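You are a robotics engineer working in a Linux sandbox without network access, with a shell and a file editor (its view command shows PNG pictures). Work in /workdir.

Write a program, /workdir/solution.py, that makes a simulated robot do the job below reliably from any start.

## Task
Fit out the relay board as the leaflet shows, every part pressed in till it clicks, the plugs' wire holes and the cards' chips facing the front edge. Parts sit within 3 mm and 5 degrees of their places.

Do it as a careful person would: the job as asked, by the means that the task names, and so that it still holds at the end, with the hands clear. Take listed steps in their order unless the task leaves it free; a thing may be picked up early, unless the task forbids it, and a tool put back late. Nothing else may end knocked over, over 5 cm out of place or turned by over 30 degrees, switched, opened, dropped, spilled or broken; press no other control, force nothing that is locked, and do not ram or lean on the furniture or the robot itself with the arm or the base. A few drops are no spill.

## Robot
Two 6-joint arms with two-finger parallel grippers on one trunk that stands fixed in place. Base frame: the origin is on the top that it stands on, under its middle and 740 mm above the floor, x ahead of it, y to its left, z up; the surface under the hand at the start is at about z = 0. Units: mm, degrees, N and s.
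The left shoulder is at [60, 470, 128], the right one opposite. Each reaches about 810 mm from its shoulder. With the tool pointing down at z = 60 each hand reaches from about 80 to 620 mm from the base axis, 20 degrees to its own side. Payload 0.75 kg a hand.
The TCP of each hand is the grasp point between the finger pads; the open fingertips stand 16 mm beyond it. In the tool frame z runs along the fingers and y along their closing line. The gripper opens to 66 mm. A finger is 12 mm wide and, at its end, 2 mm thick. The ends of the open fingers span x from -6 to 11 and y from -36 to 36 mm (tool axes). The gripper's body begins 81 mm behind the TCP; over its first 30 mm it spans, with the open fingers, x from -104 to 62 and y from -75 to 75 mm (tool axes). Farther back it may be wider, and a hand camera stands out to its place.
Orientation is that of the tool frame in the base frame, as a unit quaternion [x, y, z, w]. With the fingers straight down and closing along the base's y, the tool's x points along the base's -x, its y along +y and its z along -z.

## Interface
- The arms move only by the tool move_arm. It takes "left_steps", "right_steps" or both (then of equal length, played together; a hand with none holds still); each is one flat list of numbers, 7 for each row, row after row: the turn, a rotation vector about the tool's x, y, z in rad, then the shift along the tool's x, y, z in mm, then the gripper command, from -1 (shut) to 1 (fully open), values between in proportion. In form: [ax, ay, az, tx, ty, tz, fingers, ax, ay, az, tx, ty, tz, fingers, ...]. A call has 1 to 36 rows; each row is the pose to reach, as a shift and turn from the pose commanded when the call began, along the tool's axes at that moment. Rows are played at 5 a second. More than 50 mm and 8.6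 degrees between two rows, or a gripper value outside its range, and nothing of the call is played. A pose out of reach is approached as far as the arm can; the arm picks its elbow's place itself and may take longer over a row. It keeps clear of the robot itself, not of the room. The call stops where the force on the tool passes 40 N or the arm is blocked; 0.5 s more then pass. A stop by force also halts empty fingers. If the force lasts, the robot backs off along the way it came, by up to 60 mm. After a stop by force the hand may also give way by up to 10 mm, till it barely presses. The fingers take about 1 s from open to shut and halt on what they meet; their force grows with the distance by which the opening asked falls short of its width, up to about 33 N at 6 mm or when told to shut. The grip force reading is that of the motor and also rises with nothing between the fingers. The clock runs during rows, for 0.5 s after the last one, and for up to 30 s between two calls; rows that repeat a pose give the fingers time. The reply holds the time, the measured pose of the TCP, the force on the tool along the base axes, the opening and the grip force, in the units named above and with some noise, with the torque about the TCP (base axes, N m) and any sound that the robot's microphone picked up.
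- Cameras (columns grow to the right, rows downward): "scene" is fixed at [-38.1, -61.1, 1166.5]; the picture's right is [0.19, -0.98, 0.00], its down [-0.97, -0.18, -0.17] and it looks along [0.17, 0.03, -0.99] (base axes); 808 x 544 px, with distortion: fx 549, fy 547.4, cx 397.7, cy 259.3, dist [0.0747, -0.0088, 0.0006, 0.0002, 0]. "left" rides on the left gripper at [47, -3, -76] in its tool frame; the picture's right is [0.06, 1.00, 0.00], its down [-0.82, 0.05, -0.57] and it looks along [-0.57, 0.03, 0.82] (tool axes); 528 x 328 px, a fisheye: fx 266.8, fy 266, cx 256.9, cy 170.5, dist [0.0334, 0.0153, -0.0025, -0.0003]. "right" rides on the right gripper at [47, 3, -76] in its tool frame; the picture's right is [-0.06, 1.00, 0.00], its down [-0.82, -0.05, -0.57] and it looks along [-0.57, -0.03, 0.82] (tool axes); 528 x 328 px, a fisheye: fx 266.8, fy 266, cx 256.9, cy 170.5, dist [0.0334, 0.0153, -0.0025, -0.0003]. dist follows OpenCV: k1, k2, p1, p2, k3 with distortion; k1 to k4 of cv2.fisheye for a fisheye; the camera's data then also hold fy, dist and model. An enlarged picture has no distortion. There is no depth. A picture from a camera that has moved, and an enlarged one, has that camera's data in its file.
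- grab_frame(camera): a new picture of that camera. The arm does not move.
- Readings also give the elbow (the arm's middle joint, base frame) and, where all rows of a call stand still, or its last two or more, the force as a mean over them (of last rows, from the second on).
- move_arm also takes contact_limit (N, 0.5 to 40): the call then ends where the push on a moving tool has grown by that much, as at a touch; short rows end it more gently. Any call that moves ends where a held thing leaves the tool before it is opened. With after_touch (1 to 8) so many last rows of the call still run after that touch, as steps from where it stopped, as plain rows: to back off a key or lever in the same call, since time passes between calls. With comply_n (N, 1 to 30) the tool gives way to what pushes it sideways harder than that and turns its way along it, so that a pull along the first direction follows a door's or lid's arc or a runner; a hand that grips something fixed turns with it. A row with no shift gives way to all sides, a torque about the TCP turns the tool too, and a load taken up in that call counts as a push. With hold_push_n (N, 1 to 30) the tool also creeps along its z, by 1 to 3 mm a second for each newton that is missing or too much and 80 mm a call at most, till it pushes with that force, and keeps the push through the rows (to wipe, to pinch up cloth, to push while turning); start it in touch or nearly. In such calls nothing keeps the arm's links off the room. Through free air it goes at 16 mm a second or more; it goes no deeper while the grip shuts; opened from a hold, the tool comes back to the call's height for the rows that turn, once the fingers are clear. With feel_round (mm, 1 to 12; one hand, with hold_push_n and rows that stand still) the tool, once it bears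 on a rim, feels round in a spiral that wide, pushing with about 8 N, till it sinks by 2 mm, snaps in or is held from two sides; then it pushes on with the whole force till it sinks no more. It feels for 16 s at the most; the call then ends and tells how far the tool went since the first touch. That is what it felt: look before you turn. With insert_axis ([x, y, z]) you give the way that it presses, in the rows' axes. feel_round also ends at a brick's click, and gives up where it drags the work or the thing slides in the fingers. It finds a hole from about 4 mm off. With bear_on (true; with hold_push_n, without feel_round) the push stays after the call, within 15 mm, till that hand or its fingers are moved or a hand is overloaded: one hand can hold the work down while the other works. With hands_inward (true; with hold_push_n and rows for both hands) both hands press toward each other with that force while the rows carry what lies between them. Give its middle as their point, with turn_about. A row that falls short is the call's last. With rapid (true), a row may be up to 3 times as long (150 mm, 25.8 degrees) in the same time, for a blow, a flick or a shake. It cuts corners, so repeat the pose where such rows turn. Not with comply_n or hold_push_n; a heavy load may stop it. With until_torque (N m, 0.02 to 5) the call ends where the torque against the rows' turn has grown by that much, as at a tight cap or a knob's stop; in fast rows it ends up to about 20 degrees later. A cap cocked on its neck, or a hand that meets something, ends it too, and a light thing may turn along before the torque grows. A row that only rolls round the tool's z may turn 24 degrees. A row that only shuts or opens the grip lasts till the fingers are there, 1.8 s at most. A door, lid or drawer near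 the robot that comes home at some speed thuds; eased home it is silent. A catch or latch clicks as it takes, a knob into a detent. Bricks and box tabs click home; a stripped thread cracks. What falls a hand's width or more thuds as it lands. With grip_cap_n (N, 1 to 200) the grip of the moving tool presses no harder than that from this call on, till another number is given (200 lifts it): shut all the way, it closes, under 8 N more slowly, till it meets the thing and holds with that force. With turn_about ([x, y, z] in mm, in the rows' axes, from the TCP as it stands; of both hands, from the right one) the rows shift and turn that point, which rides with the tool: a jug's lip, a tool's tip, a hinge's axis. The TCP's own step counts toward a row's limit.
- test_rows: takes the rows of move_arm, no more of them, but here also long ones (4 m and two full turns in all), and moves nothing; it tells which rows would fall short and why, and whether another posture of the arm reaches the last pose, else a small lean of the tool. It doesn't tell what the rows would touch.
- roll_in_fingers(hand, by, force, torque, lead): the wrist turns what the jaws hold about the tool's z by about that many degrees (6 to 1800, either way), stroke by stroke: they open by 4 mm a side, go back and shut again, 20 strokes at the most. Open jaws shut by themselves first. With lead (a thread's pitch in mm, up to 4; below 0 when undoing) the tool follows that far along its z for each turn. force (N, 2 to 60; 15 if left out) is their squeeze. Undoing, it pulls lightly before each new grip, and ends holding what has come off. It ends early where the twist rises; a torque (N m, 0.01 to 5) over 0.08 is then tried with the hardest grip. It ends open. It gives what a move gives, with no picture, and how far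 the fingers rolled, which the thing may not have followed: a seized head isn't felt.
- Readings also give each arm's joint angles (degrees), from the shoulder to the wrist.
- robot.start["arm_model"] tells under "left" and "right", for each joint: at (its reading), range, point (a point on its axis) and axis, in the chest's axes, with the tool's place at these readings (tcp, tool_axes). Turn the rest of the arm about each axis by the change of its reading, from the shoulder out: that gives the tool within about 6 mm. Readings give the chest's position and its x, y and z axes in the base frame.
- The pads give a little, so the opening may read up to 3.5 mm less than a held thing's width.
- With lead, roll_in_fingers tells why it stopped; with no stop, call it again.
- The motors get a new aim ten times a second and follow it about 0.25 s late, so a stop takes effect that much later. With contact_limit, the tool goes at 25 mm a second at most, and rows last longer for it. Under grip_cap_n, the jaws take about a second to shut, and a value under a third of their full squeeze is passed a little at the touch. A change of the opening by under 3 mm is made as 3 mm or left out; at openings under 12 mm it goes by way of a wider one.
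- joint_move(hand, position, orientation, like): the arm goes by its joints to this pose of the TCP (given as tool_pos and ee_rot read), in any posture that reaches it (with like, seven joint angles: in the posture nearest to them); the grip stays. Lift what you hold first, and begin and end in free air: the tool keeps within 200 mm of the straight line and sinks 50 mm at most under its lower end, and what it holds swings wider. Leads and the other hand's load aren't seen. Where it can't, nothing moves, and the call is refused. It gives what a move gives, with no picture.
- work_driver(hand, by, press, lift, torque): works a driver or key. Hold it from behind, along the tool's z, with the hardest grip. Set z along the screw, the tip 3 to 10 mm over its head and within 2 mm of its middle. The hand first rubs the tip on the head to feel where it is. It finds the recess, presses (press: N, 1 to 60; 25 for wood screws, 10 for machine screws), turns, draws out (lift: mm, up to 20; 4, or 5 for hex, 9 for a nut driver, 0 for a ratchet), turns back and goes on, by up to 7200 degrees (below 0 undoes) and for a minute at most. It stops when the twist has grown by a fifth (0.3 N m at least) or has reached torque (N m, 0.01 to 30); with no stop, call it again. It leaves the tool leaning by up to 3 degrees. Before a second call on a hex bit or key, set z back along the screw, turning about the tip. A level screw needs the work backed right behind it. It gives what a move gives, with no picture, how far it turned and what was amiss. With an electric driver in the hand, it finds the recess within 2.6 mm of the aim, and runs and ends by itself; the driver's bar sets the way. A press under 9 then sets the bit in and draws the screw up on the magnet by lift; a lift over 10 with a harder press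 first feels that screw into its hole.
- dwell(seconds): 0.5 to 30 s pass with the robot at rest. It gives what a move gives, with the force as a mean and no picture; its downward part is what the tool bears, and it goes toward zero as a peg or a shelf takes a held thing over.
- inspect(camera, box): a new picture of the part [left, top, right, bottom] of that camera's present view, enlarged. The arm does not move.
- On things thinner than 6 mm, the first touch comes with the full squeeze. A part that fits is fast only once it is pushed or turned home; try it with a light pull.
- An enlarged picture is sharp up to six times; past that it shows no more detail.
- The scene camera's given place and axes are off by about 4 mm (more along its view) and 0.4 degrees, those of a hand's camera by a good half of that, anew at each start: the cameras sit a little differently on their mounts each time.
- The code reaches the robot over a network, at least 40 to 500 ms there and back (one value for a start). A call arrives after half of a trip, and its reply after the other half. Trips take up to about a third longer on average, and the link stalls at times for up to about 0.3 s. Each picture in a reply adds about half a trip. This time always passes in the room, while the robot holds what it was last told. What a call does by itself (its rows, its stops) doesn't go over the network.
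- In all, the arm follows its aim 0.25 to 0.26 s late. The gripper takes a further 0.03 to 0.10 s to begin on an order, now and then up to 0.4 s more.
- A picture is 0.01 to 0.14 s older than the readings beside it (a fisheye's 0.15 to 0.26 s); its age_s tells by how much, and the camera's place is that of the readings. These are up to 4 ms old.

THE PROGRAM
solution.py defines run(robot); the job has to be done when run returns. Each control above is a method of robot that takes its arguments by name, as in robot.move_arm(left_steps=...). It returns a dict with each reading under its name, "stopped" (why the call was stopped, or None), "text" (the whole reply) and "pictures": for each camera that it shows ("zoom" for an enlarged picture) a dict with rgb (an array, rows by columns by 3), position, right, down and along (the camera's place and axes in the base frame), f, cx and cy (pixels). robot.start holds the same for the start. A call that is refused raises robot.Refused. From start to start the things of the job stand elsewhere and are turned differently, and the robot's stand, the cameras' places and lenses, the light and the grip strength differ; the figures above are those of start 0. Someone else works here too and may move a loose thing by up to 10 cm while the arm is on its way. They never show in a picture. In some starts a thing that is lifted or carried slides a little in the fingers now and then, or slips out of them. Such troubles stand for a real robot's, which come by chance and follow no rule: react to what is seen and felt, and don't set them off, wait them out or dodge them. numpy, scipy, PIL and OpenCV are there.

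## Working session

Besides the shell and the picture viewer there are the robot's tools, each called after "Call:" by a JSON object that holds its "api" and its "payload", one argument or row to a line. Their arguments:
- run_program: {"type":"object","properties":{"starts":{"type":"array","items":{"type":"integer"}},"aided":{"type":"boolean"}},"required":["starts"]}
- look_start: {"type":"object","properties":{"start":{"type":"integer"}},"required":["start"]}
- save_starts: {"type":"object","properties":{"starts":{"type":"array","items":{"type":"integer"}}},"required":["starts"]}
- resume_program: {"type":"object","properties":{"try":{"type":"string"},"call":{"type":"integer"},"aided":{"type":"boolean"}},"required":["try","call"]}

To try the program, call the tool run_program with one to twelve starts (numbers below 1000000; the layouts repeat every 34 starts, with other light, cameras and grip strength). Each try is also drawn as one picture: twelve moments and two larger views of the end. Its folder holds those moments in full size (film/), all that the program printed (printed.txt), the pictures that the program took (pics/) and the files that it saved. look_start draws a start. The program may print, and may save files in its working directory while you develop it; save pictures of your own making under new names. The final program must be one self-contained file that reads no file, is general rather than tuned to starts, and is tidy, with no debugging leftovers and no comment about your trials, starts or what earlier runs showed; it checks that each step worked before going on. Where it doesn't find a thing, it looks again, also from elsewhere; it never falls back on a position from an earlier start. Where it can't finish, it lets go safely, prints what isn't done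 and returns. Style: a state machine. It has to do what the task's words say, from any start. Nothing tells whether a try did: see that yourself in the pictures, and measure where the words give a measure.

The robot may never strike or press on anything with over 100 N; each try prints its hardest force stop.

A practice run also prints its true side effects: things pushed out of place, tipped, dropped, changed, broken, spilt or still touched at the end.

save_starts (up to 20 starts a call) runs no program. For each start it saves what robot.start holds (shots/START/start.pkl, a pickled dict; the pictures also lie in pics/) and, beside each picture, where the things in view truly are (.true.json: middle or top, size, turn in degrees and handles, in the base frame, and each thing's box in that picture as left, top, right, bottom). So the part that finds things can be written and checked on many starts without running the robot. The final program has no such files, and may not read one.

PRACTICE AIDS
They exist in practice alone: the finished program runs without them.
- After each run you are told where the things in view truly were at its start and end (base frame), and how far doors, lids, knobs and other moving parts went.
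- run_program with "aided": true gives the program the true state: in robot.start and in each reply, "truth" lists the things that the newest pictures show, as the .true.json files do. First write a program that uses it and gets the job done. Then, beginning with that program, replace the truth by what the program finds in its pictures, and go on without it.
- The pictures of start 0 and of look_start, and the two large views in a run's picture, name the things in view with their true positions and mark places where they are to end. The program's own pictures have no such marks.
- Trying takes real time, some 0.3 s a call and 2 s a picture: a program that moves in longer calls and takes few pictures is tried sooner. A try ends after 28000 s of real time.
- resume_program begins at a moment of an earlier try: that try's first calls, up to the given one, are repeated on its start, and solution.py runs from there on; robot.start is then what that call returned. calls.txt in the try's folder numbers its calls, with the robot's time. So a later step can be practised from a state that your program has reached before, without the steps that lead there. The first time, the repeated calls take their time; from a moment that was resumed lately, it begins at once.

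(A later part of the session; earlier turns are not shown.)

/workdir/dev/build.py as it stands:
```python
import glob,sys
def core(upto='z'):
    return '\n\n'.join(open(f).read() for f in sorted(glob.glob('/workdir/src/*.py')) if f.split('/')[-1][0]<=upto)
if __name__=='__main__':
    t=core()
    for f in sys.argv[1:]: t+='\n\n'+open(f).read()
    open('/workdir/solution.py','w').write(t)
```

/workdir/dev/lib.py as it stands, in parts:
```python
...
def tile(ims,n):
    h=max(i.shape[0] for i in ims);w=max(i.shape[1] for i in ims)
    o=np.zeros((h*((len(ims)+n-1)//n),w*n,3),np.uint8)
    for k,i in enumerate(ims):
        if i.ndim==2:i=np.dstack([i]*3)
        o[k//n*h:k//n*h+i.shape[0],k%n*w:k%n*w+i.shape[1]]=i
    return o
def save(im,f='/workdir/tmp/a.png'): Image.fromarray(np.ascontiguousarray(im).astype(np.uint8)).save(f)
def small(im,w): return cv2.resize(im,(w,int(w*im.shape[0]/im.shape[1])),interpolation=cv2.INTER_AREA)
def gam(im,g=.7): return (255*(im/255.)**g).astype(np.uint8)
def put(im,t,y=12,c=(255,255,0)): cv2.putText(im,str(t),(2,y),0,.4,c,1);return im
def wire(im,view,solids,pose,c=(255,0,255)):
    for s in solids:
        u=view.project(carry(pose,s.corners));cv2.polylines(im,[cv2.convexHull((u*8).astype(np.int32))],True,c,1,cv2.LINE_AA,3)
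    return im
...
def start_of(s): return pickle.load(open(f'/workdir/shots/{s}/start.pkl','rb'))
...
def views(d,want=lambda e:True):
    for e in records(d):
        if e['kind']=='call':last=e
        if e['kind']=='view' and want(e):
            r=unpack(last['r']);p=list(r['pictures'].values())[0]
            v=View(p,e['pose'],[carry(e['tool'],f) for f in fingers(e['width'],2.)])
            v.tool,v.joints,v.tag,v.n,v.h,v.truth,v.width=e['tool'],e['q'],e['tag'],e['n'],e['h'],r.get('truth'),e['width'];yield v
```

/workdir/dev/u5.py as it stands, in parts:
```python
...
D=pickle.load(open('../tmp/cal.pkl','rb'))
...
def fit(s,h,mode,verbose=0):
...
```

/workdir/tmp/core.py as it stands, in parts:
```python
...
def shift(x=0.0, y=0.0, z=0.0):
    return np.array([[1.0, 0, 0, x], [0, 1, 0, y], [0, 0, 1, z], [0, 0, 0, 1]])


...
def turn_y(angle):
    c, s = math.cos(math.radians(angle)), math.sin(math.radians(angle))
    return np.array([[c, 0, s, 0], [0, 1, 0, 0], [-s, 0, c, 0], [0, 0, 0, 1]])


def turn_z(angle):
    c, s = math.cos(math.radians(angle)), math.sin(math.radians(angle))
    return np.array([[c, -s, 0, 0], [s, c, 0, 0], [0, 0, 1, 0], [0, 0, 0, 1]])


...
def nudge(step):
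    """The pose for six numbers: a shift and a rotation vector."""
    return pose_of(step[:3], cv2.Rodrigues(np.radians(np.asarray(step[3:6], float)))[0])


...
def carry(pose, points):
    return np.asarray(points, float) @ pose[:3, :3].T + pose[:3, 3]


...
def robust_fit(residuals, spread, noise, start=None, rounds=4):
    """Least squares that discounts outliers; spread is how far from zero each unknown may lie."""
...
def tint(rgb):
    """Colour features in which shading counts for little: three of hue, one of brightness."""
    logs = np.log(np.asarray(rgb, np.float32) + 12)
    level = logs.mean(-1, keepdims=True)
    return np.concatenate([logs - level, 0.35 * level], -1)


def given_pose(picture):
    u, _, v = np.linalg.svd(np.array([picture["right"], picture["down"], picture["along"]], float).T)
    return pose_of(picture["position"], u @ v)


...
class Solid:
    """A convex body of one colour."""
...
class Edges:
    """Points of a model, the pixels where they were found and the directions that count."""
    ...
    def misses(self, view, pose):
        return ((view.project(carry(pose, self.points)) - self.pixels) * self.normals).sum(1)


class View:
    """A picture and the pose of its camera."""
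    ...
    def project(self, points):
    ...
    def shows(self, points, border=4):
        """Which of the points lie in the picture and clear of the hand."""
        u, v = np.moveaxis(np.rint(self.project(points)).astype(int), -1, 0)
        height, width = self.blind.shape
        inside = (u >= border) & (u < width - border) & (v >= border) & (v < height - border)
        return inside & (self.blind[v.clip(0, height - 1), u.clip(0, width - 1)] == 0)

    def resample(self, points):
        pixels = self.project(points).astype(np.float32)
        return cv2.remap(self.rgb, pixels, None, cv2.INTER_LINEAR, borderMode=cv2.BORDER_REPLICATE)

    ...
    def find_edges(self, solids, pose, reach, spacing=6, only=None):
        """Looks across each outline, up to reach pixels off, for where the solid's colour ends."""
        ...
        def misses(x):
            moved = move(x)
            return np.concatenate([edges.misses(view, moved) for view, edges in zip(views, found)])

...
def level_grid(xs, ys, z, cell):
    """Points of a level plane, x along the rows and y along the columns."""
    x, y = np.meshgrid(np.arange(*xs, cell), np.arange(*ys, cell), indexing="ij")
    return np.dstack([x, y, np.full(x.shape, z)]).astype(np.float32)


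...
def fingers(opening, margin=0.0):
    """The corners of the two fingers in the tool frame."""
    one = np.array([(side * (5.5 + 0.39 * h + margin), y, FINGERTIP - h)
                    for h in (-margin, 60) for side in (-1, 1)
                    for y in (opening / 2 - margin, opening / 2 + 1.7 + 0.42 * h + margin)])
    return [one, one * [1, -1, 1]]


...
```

View /workdir/tmp/a.png

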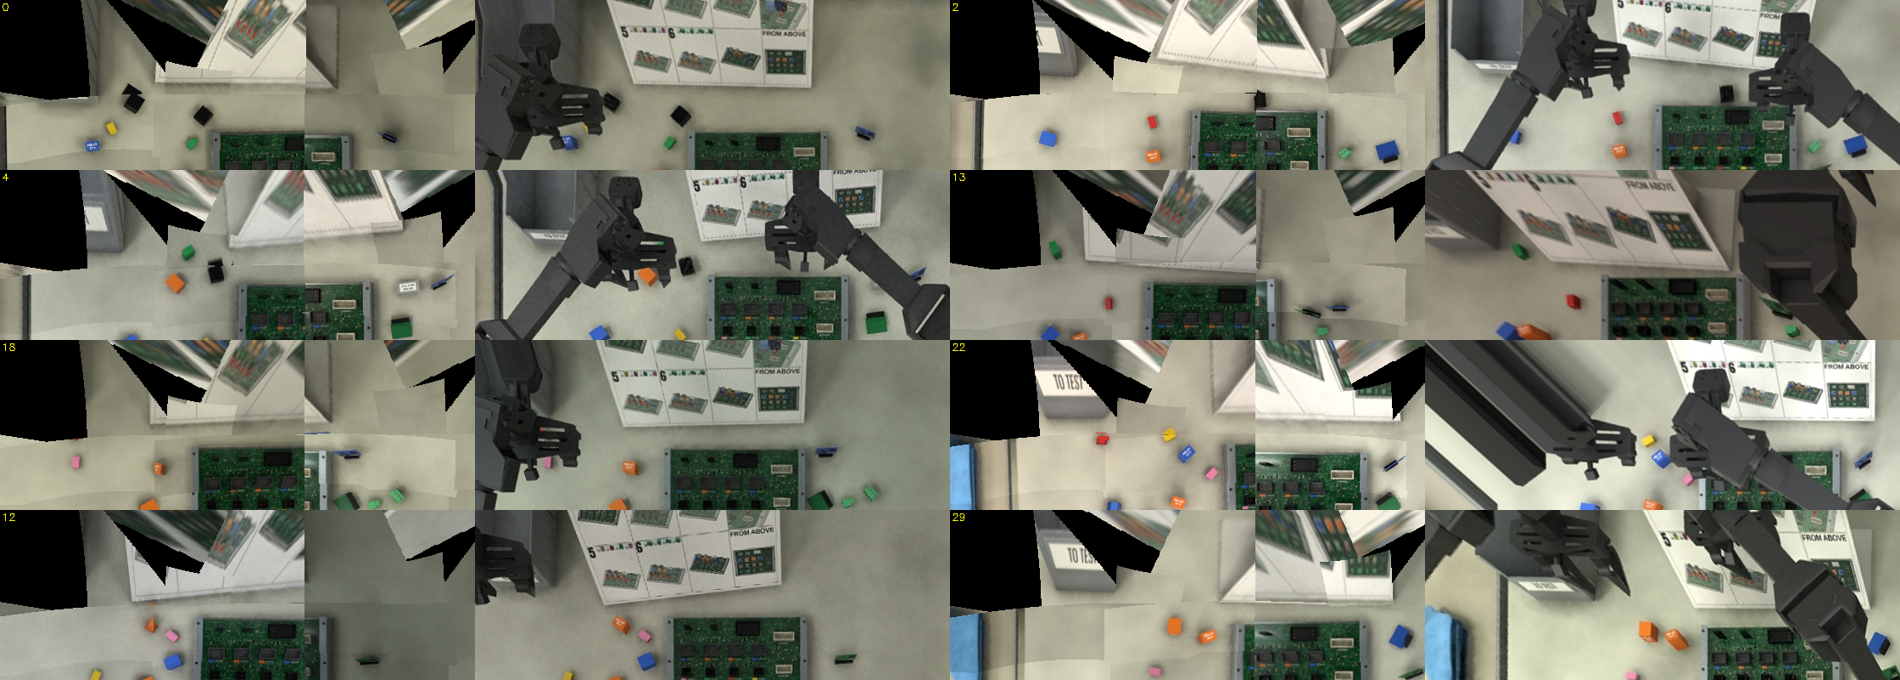

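```bash
cd /workdir/dev; cat > u10.py <<'E'
from lib import *
from scipy.optimize import minimize
ims=[]
for s,x0,y0,yaw0 in ((18,470,120,1),(12,470,170,-7),(3,490,-160,-3),(0,480,100,-2)):
    V=[v for v in views(f'008_start{s}',lambda e:e['tag'] in('survey','around','cal')) if v.fisheye]
    for v in V:
        if v.width<30:v.blind[140:,75:480]=1;v.blind[105:,150:400]=1
        else:v.blind[260:]=1
    def grid(x,c):
        u,w=np.meshgrid(np.arange(260,-260,-c),np.arange(340,-30,-c));return carry(shift(x[0],y0)@turn_z(x[1])@turn_y(-x[2]),np.dstack([w,u,u*0]))
    def mos(x,c=4.):
        g=grid(x,c);return np.array([np.where(v.shows(g),cv2.GaussianBlur(tint(v.resample(g))[...,3],(0,0),1),np.nan) for v in V])
    def cost(x):
        M=mos(x)[:,12:75,18:-18];c=[];w=[]
        for i in range(len(M)):
            for j in range(i):
                k=~np.isnan(M[i]+M[j])
                if k.sum()>500:c.append(np.corrcoef(M[i][k],M[j][k])[0,1]);w.append(k.sum())
        return -np.average(c,weights=w)
    r=min((minimize(cost,[x0,yaw0,l],method='Nelder-Mead',options=dict(initial_simplex=np.array([x0,yaw0,l])+np.vstack([np.zeros(3),np.diag([12,3,5])]),maxfev=90)) for l in (55,68)),key=lambda r:r.fun);print(s,r.x,r.fun)
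    g=grid(r.x,1.);A=np.array([np.where(v.shows(g)[...,None],v.resample(g),np.nan) for v in V],np.float32)
    ims.append(np.nan_to_num(np.nanmedian(A,0)).astype(np.uint8))
    if s==18:
        p=start_of(s)['pictures']['scene'];ims.append(View(p,given_pose(p)).resample(g))
save(tile(ims,3))
E
python u10.py 2>&1 | grep -v Warn
```

```text
  ims.append(np.nan_to_num(np.nanmedian(A,0)).astype(np.uint8))
18 [477.09   1.88  58.94] -0.7881897722330806
12 [472.86   7.3   59.96] -0.7104706043389206
3 [496.4    0.5   60.45] -0.9509566515745363
0 [472.57   0.93  59.81] -0.5621493049912287
```

View /workdir/tmp/a.png

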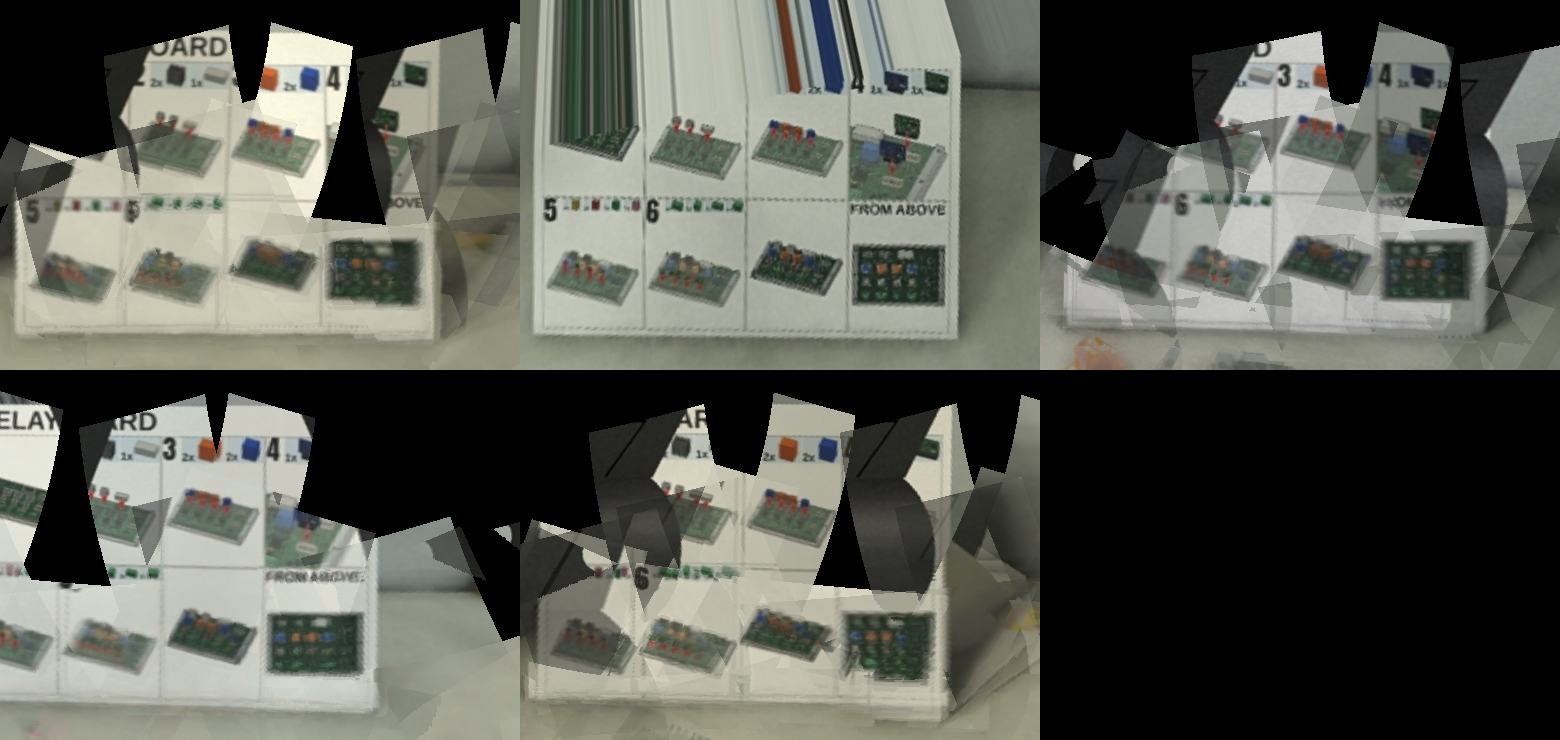

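```bash
cd /workdir/dev; cat > u11.py <<'E'
from lib import *
ims=[];m=[]
for s in (0,2,3,4,8,12,13,18,22,26,29,31):
    for v in views(f'008_start{s}',lambda e:e['tag']=='around'):
        u=v.project(np.array([0,0,60.]))
        if v.shows(np.array([0,0,60.])) and 150<u[0]<380 and u[1]<200 and v.h=='left':
            im=v.rgb.copy()
            for z in (0,45,100,200,300):
                r=45 if z<50 else 20;a=np.radians(np.arange(0,360,20));wire(im,v,[Solid(np.c_[r*np.cos(a),r*np.sin(a),a*0+z],0)],np.eye(4))
            m.append(put(im[20:328,185:343].copy(),s))
for v in list(views('008_start12',lambda e:e['tag']=='cal'))[3:12:8]:
    im=cv2.resize(gam(v.rgb,.5),None,fx=4,fy=4,interpolation=cv2.INTER_CUBIC)
    for sg in (-1,1):
        c=(v.project(carry(v.tool,[0,sg*33,16]))*4).astype(int)
        for f in fingers(v.width):
            for u in v.project(carry(v.tool,f))*4+1.5:cv2.circle(im,tuple(u.astype(int).tolist()),3,(255,0,0),-1)
        ims.append(im[c[1]-90:c[1]+260,max(c[0]-230,0):c[0]+230])
t=tile(ims,4);u=tile(m,12);save(tile([t,u],1))
E
python u11.py
```

```text
(no output)
```

View /workdir/tmp/a.png

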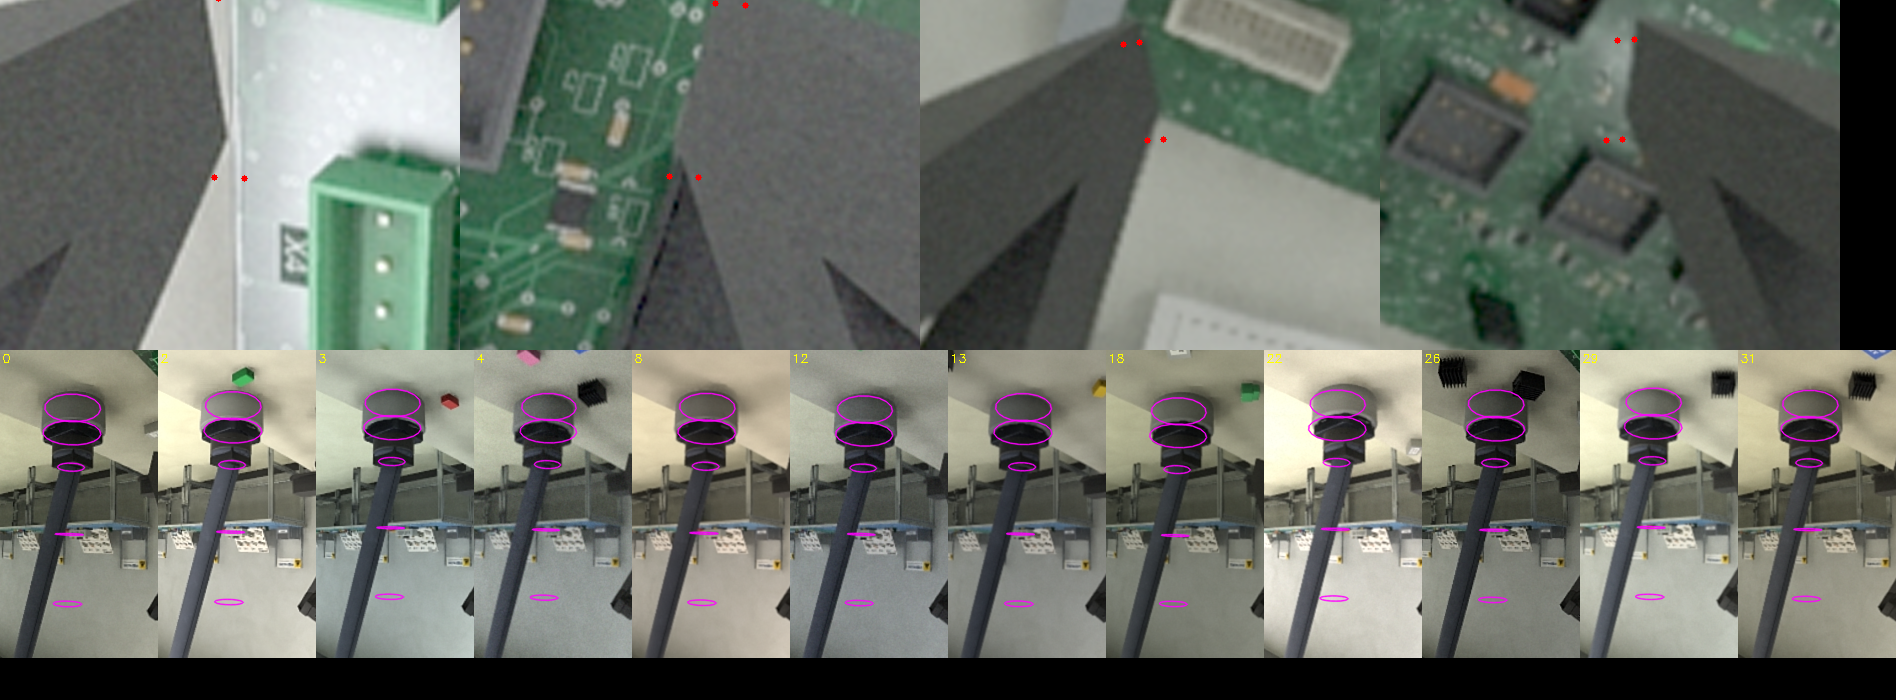

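```bash
cd /workdir/dev; cat > u12.py <<'E'
from u5 import *
def tips(w,m):
    one=np.array([(x,w/2+y,16+m[7]-h) for h in (0,30) for x in (-5.5+m[0]-(.39+m[2]/30)*h,5.5+m[1]+(.39+m[3]/30)*h) for y in (m[4]+(.05+m[8]/30)*h,1.7+m[5]+(.42+m[6]/30)*h)])
    return np.vstack([one,one*[1,-1,1]])
V={};M={}
for s in D:
    for h in A:
        r,x=fit(s,h,'none');M[s,h]=x[6:12].copy();V[s,h]=[]
    for v in views(f'008_start{s}',lambda e:e['tag'] in('around','cal')):
        if not v.fisheye and len(V[s,v.h])<4 :
            v.mount=[o for o in D[s][1] if o['h']==v.h][0]['mount'];v.blind[:]=0;v.blind[370:]=1;V[s,v.h].append(v)
m=np.zeros(9);T={k:np.zeros(3) for k in V}
def cam(k,t):return V[k][0].mount@nudge(M[k])@shift(*t)
for reach in (24,14,8,4,3):
    F={}
    for k in V:
        c=tips(66,m);sol=[Solid(c[:8],(25,25,25)),Solid(c[8:],(25,25,25))];F[k]=[]
        for v in V[k]:
            v.pose=cam(k,T[k]);f=v.find_edges(sol,np.eye(4),reach);keep=f.points[:,2]>-8
            f=Edges(f.points[keep],f.pixels[keep],f.normals[keep],1)
            # barycentric weights of each point on its model edge
            W=np.zeros((len(f.points),16));pairs=[(i,j) for i in range(16) for j in range(i) if i//8==j//8]
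            a=c[[p[0] for p in pairs]];b=c[[p[1] for p in pairs]];t=(((f.points[:,None]-a)*(b-a)).sum(2)/((b-a)**2).sum(1)).clip(0,1);d=np.linalg.norm(a+t[...,None]*(b-a)-f.points[:,None],axis=2);i=d.argmin(1)
            for n,j in enumerate(i):W[n,pairs[j][0]]=1-t[n,j];W[n,pairs[j][1]]=t[n,j]
            F[k].append((v,f,W))
    K=list(V)
    def res(x):
        o=[];c=tips(66,x[:9])
        for i,k in enumerate(K):
            P=cam(k,x[9+3*i:12+3*i])
            for v,f,W in F[k]:v.pose=P;f.points=W@c;o.append(f.misses(v,np.eye(4)))
        return np.concatenate(o)
    x=robust_fit(res,[.5,.5,1,1,.3,.3,1,.1,.3]+[.3]*72,reach*.3,np.r_[m,np.ravel([T[k] for k in K])],3);m=x[:9];T={k:x[9+3*i:12+3*i] for i,k in enumerate(K)}
    print(reach,m,np.median(np.abs(res(x))),np.mean(np.abs(res(x))<1.5))
t=np.array([T[k] for k in K]);mm=np.array([M[k][:3] for k in K]);print('resid mean',t.mean(0),'sd',t.std(0),'total mean',(t+mm).mean(0),(t+mm).std(0));print(tips(0,m)[:8])
E
python u12.py;  grep -h 'press' ../runs/008_start*/log.txt | awk '{print}' | python3 -c "
import sys,re
for l in sys.stdin:
    x=re.findall(r'-?\d+\.?\d*',l)
    if float(x[8])>12:print(x[5],end=' ')"
```

```text
24 [ 3.58  2.49 -2.84 -4.69  0.15  0.05 -0.13  0.12  0.61] 2.0105682753603182 0.3961824953445065
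14 [ 3.75  2.76 -3.06 -4.83 -0.09 -0.14 -1.05  0.14  0.55] 0.83865307012783 0.710688140556369
8 [ 3.85  2.86 -2.98 -5.31 -0.09  0.18 -0.38  0.13  0.52] 0.5507835664233924 0.8235903507473731
4 [ 3.92  2.87 -2.87 -5.86 -0.09  0.49  0.95  0.11  0.52] 0.4098822808029886 0.886280487804878
3 [ 3.94  2.88 -2.7  -5.96 -0.09  0.52  1.17  0.11  0.61] 0.36524195412703936 0.8968472604836241
resid mean [0.15 0.12 0.03] sd [0.59 0.78 0.92] total mean [0.05 0.3  0.77] [1.53 1.66 2.77]
[[ -1.56  -0.09  16.11]
 [ -1.56   2.22  16.11]
 [  8.38  -0.09  16.11]
 [  8.38   2.22  16.11]
 [-10.56   2.02 -13.89]
 [-10.56  15.99 -13.89]
 [ 14.12   2.02 -13.89]
 [ 14.12  15.99 -13.89]]
17.67 17.56 17.42 17.5 17.52 16.84 16.73 14.78 17.24 20.97 20.87 16.01 15.91 16.34 
```

```bash
cd /workdir/dev; sed -i 's|(.39+m\[2\]/30)\*h,5.5+m\[1\]+(.39+m\[3\]/30)\*h|(.39+m[2]/30)*h,5.5+m[1]+(.39+m[2]/30)*h|' u12.py; python u12.py | tail -10; cat > u13.py <<'E'
from lib import *
ims=[]
for s,n in ((12,170),(22,167),(0,None),(8,None)):
    for v in views(f'008_start{s}',lambda e:e['n']==n or n is None and 'conv' in e['tag']):
        t=[t for t in v.truth if 'conv' in t['name']][0];g=carry(shift(*t['centre'][:2])@turn_z(t['yaw']),level_grid((-32,32),(-20,20),19,.1).transpose(1,0,2))
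        im=v.resample(g)[::-1].copy();ims.append(small(im,448))
        b=cv2.morphologyEx(np.log(im.mean(2)+12).astype(np.float32),cv2.MORPH_BLACKHAT,np.ones((25,25)))>.5
        r=cv2.minAreaRect(cv2.findNonZero(b.astype(np.uint8)));print(np.array(r[0])/10-[32,20],np.array(r[1])/10,r[2],b.sum()/100);break
for s,n in ((18,143),(26,150),(12,99),(22,163)):
    for v in views(f'008_start{s}',lambda e:e['n']==n):ims.append(small(v.rgb[60:450],448))
save(tile(ims,4))
E
python u13.py
```

```text
3 [ 3.91  2.87 -5.45  0.   -0.09  0.53 -0.66  0.11 -0.79] 0.3772049617521934 0.8975308641975308
resid mean [0.15 0.12 0.03] sd [0.6  0.78 0.91] total mean [0.05 0.3  0.77] [1.53 1.65 2.76]
[[ -1.59  -0.09  16.11]
 [ -1.59   2.23  16.11]
 [  8.37  -0.09  16.11]
 [  8.37   2.23  16.11]
 [ -7.83   0.62 -13.89]
 [ -7.83  14.17 -13.89]
 [ 14.62   0.62 -13.89]
 [ 14.62  14.17 -13.89]]
[5.67 9.74] [40.93 20.21] 0.21378923952579498 78.48
[0.58 4.38] [28.27 11.82] 0.4982115924358368 78.78
[ 0.01 -1.95] [20.5  42.13] 89.71636199951172 80.89
[ 0.25 -2.1 ] [11.8 28.3] 90.0 78.34
```

View /workdir/tmp/a.png

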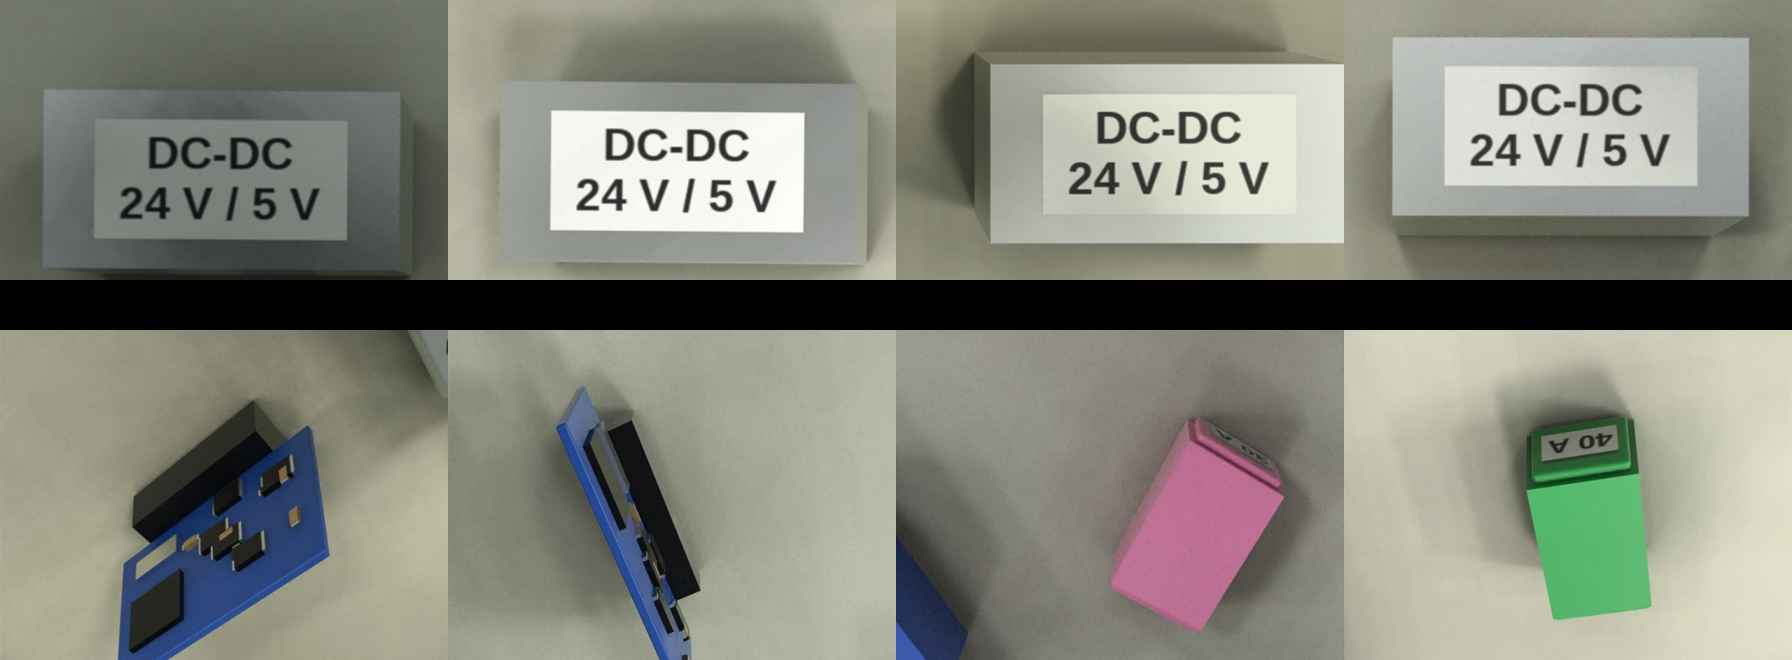

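```bash
cd /workdir; ls; ls src dev runs | head -150; wc -l src/*.py
```

```text
dev
pics
runs
shots
solution.py
src
start0
tmp
dev:
ba.py
base0.py
build.py
camlib.py
kin.py
lib.py
mont.py
rec.py
sock.py
t1.py
t2.py
t3.py
t4.py
t5.py
t6.py
t7.py
t8.py
t9.py
u1.py
u10.py
u11.py
u12.py
u13.py
u2.py
u3.py
u4.py
u5.py
u6.py
u7.py
u8.py
u9.py
v1.py
v2.py
x1.py

runs:
002_start1
004_start1
005_start1
006_start0
006_start1
006_start8
007_start0
007_start1
007_start35
007_start69
007_start7
007_start8
008_start0
008_start12
008_start13
008_start18
008_start2
008_start22
008_start26
008_start29
008_start3
008_start31
008_start4
008_start8

src:
a_geometry.py
b_pictures.py
c_board.py
d_arm.py
f_room.py
   88 src/a_geometry.py
  158 src/b_pictures.py
  108 src/c_board.py
  191 src/d_arm.py
   74 src/f_room.py
  619 total
```

```bash
cd /workdir; cat src/a_geometry.py src/b_pictures.py
```

```text
"""Fits out the relay board: heat sinks, converter, relays, cards, fuses and plugs.

Lengths are in mm and angles in degrees; a pose is a 4x4 matrix in the base frame.
"""
import itertools
import math
from dataclasses import dataclass, field

import cv2
import numpy as np
from scipy.spatial.transform import Rotation

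cv2.setNumThreads(1)


# ---------------------------------------------------------------- geometry

def shift(x=0.0, y=0.0, z=0.0):
    return np.array([[1.0, 0, 0, x], [0, 1, 0, y], [0, 0, 1, z], [0, 0, 0, 1]])


def turn_x(angle):
    c, s = math.cos(math.radians(angle)), math.sin(math.radians(angle))
    return np.array([[1, 0, 0, 0], [0, c, -s, 0], [0, s, c, 0], [0, 0, 0, 1]])


def turn_y(angle):
    c, s = math.cos(math.radians(angle)), math.sin(math.radians(angle))
    return np.array([[c, 0, s, 0], [0, 1, 0, 0], [-s, 0, c, 0], [0, 0, 0, 1]])


def turn_z(angle):
    c, s = math.cos(math.radians(angle)), math.sin(math.radians(angle))
    return np.array([[c, -s, 0, 0], [s, c, 0, 0], [0, 0, 1, 0], [0, 0, 0, 1]])


def pose_of(position, rotation):
    pose = np.eye(4)
    pose[:3, :3], pose[:3, 3] = rotation, position
    return pose


def nudge(step):
    """The pose for six numbers: a shift and a rotation vector."""
    return pose_of(step[:3], cv2.Rodrigues(np.radians(np.asarray(step[3:6], float)))[0])


def step_of(pose):
    return np.r_[pose[:3, 3], Rotation.from_matrix(pose[:3, :3]).as_rotvec(degrees=True)]


def inverse(pose):
    back = pose[:3, :3].T
    return pose_of(-back @ pose[:3, 3], back)


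def carry(pose, points):
    return np.asarray(points, float) @ pose[:3, :3].T + pose[:3, 3]


def heading(vector):
    return math.degrees(math.atan2(vector[1], vector[0]))


def gap(a, b):
    """The level distance between two poses."""
    return math.hypot(a[0, 3] - b[0, 3], a[1, 3] - b[1, 3])


def box(xs, ys, zs):
    """The corners of a box; a single number stands for that size about zero."""
    spans = [(-s / 2, s / 2) if np.isscalar(s) else s for s in (xs, ys, zs)]
    return np.array(list(itertools.product(*spans)), float)


def robust_fit(residuals, spread, noise, start=None, rounds=4):
    """Least squares that discounts outliers; spread is how far from zero each unknown may lie."""
    spread = np.asarray(spread, float)
    x = np.zeros(len(spread)) if start is None else np.array(start, float)
    for _ in range(rounds):
        r = residuals(x)
        slopes = np.stack([residuals(x + d) - r for d in np.eye(len(x)) * 0.01], 1) / 0.01
        weighted = slopes.T / (noise ** 2 + r ** 2)
        x -= np.linalg.solve(weighted @ slopes + np.diag(spread ** -2), weighted @ r + x / spread ** 2)
    return x


DOWN = turn_y(180)
# ---------------------------------------------------------------- pictures

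def tint(rgb):
    """Colour features in which shading counts for little: three of hue, one of brightness."""
    logs = np.log(np.asarray(rgb, np.float32) + 12)
    level = logs.mean(-1, keepdims=True)
    return np.concatenate([logs - level, 0.35 * level], -1)


def given_pose(picture):
    u, _, v = np.linalg.svd(np.array([picture["right"], picture["down"], picture["along"]], float).T)
    return pose_of(picture["position"], u @ v)


@dataclass
class Solid:
    """A convex body of one colour."""
    corners: np.ndarray
    colour: tuple


@dataclass
class Edges:
    """Points of a model, the pixels where they were found and the directions that count."""
    points: np.ndarray
    pixels: np.ndarray
    normals: np.ndarray
    sought: int

    def misses(self, view, pose):
        return ((view.project(carry(pose, self.points)) - self.pixels) * self.normals).sum(1)


class View:
    """A picture and the pose of its camera."""

    def __init__(self, picture, pose, blinds=()):
        self.rgb = np.ascontiguousarray(picture["rgb"], np.uint8)
        self.pose = pose
        self.focal = np.array([picture["f"], picture.get("fy", picture["f"])], float)
        self.centre = np.array([picture["cx"], picture["cy"]], float)
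        self.bend = picture.get("dist")
        self.fisheye = picture.get("model") == "fisheye"
        self.blind = np.zeros(self.rgb.shape[:2], np.uint8)
        for corners in blinds:
            self.paint(self.blind, corners, 1)

    def project(self, points):
        local = (points - self.pose[:3, 3]) @ self.pose[:3, :3]
        flat = local[..., :2] / np.maximum(local[..., 2:], 1.0)
        if self.bend is not None:
            radius = np.linalg.norm(flat, axis=-1, keepdims=True) + 1e-9
            r = np.arctan(radius) if self.fisheye else radius
            scale = 1 + self.bend[0] * r ** 2 + self.bend[1] * r ** 4
            if self.fisheye:
                scale += self.bend[2] * r ** 6 + self.bend[3] * r ** 8
            flat = flat * r / radius * np.maximum(scale, 0.9)
        return flat * self.focal + self.centre

    def on_level(self, pixels, z):
        """Where the rays of an undistorted picture meet the height z."""
        flat = (np.asarray(pixels, float) - self.centre) / self.focal
        rays = np.concatenate([flat, np.ones_like(flat[..., :1])], -1) @ self.pose[:3, :3].T
        return self.pose[:3, 3] + rays * (z - self.pose[2, 3]) / np.minimum(rays[..., 2:], -0.05)

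    def paint(self, canvas, corners, value):
        outline = cv2.convexHull(np.clip(self.project(corners) * 8, -3e4, 3e4).astype(np.int32))
        cv2.fillConvexPoly(canvas, outline, value, shift=3)

    def shows(self, points, border=4):
        """Which of the points lie in the picture and clear of the hand."""
        u, v = np.moveaxis(np.rint(self.project(points)).astype(int), -1, 0)
        height, width = self.blind.shape
        inside = (u >= border) & (u < width - border) & (v >= border) & (v < height - border)
        return inside & (self.blind[v.clip(0, height - 1), u.clip(0, width - 1)] == 0)

    def resample(self, points):
        pixels = self.project(points).astype(np.float32)
        return cv2.remap(self.rgb, pixels, None, cv2.INTER_LINEAR, borderMode=cv2.BORDER_REPLICATE)

    def owners(self, solids, pose):
        """For each pixel the index of the solid in front, or -1."""
        canvas = np.full(self.blind.shape, -1, np.int16)
        eye = carry(inverse(pose), self.pose[:3, 3])
        away = [np.linalg.norm(eye - eye.clip(s.corners.min(0), s.corners.max(0))) for s in solids]
        for index in np.argsort(away)[::-1]:
            self.paint(canvas, carry(pose, solids[index].corners), int(index))
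        return canvas

    def outline(self, solids, pose, spacing):
        """Points along the visible outlines of solids, with outward normals and colours."""
        points, normals, indices = [], [], []
        for index, solid in enumerate(solids):
            pixels = self.project(carry(pose, solid.corners))
            ring = cv2.convexHull(pixels.astype(np.float32), returnPoints=False).ravel()
            for a, b in zip(ring, np.roll(ring, -1)):
                along = pixels[b] - pixels[a]
                count = min(int(np.linalg.norm(along) / spacing), 60)
                if count:
                    share = (np.arange(count)[:, None] + 1) / (count + 1)
                    points += list(solid.corners[a] + share * (solid.corners[b] - solid.corners[a]))
                    normals += [np.array([along[1], -along[0]]) / np.linalg.norm(along)] * count
                    indices += [index] * count
        points, normals, indices = np.reshape(points, (-1, 3)), np.reshape(normals, (-1, 2)), np.array(indices, int)
        seen = self.shows(carry(pose, points), 6)
        points, normals, indices = points[seen], normals[seen], indices[seen]
        pixels, owners = self.project(carry(pose, points)), self.owners(solids, pose)
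        inner, outer = (owners[tuple(np.rint(pixels + k * normals).astype(int).T[::-1])] for k in (-2, 3))
        colours = np.array([solid.colour for solid in solids] + [(-1, -1, -1)])
        clear = (inner == indices) & (colours[outer] != colours[indices]).any(1)
        return points[clear], normals[clear], colours[indices[clear]]

    def find_edges(self, solids, pose, reach, spacing=6, only=None):
        """Looks across each outline, up to reach pixels off, for where the solid's colour ends."""
        points, normals, colours = self.outline(solids, pose, spacing)
        if only is not None:
            wanted = (colours[:, None] == np.array(only)).all(2).any(1)
            points, normals, colours = points[wanted], normals[wanted], colours[wanted]
        if not len(points):
            return Edges(points, normals, normals, 1)
        pixels = self.project(carry(pose, points))
        offsets = np.arange(-reach - 3, reach + 4)
        lines = pixels[:, None] + offsets[:, None] * normals[:, None]
        sideways = (normals[:, ::-1] * [1, -1])[:, None]
        profile = np.mean([cv2.remap(self.rgb, (lines + k * sideways).astype(np.float32), None, cv2.INTER_LINEAR,
                                     borderMode=cv2.BORDER_REPLICATE) for k in (-2, -1, 0, 1, 2)], 0)
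        unlike = np.linalg.norm(tint(profile) - tint(colours)[:, None], axis=2)
        rise = (unlike[:, 4:] - unlike[:, :-4])[:, 1:-1] / (1 + (unlike[:, 1:-5] / 0.45) ** 2)
        best = (rise * (1 - 0.3 * (offsets[3:-3] / reach) ** 2)).argmax(1)
        rows = np.arange(len(best))
        near = best[:, None] + np.arange(6)
        change = (np.diff(profile, axis=1)[rows[:, None], near] ** 2).sum(2) + 1e-6
        found = (change * (offsets[near] + 0.5)).sum(1) / change.sum(1)
        good = rise[rows, best] > 0.04
        return Edges(points[good], (pixels + found[:, None] * normals)[good], normals[good], len(points))


def fit_outline(views, solids, pose, spread, reaches, move=None):
    """Moves a model till its outline lies on the pictures' edges; gives the pose and the share that fits.

    The six unknowns are a shift and a turn in the model's own axes, unless move says otherwise."""
    move = move or (lambda x: pose @ nudge(x))
    x = np.zeros(len(spread))
    for reach in reaches:
        found = [view.find_edges(solids, move(x), reach) for view in views]

        def misses(x):
            moved = move(x)
            return np.concatenate([edges.misses(view, moved) for view, edges in zip(views, found)])

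        x = robust_fit(misses, spread, 0.2 * reach, x, 3)
    return move(x), (np.abs(misses(x)) < 1.5).sum() / sum(edges.sought for edges in found)


def level_grid(xs, ys, z, cell):
    """Points of a level plane, x along the rows and y along the columns."""
    x, y = np.meshgrid(np.arange(*xs, cell), np.arange(*ys, cell), indexing="ij")
    return np.dstack([x, y, np.full(x.shape, z)]).astype(np.float32)
```

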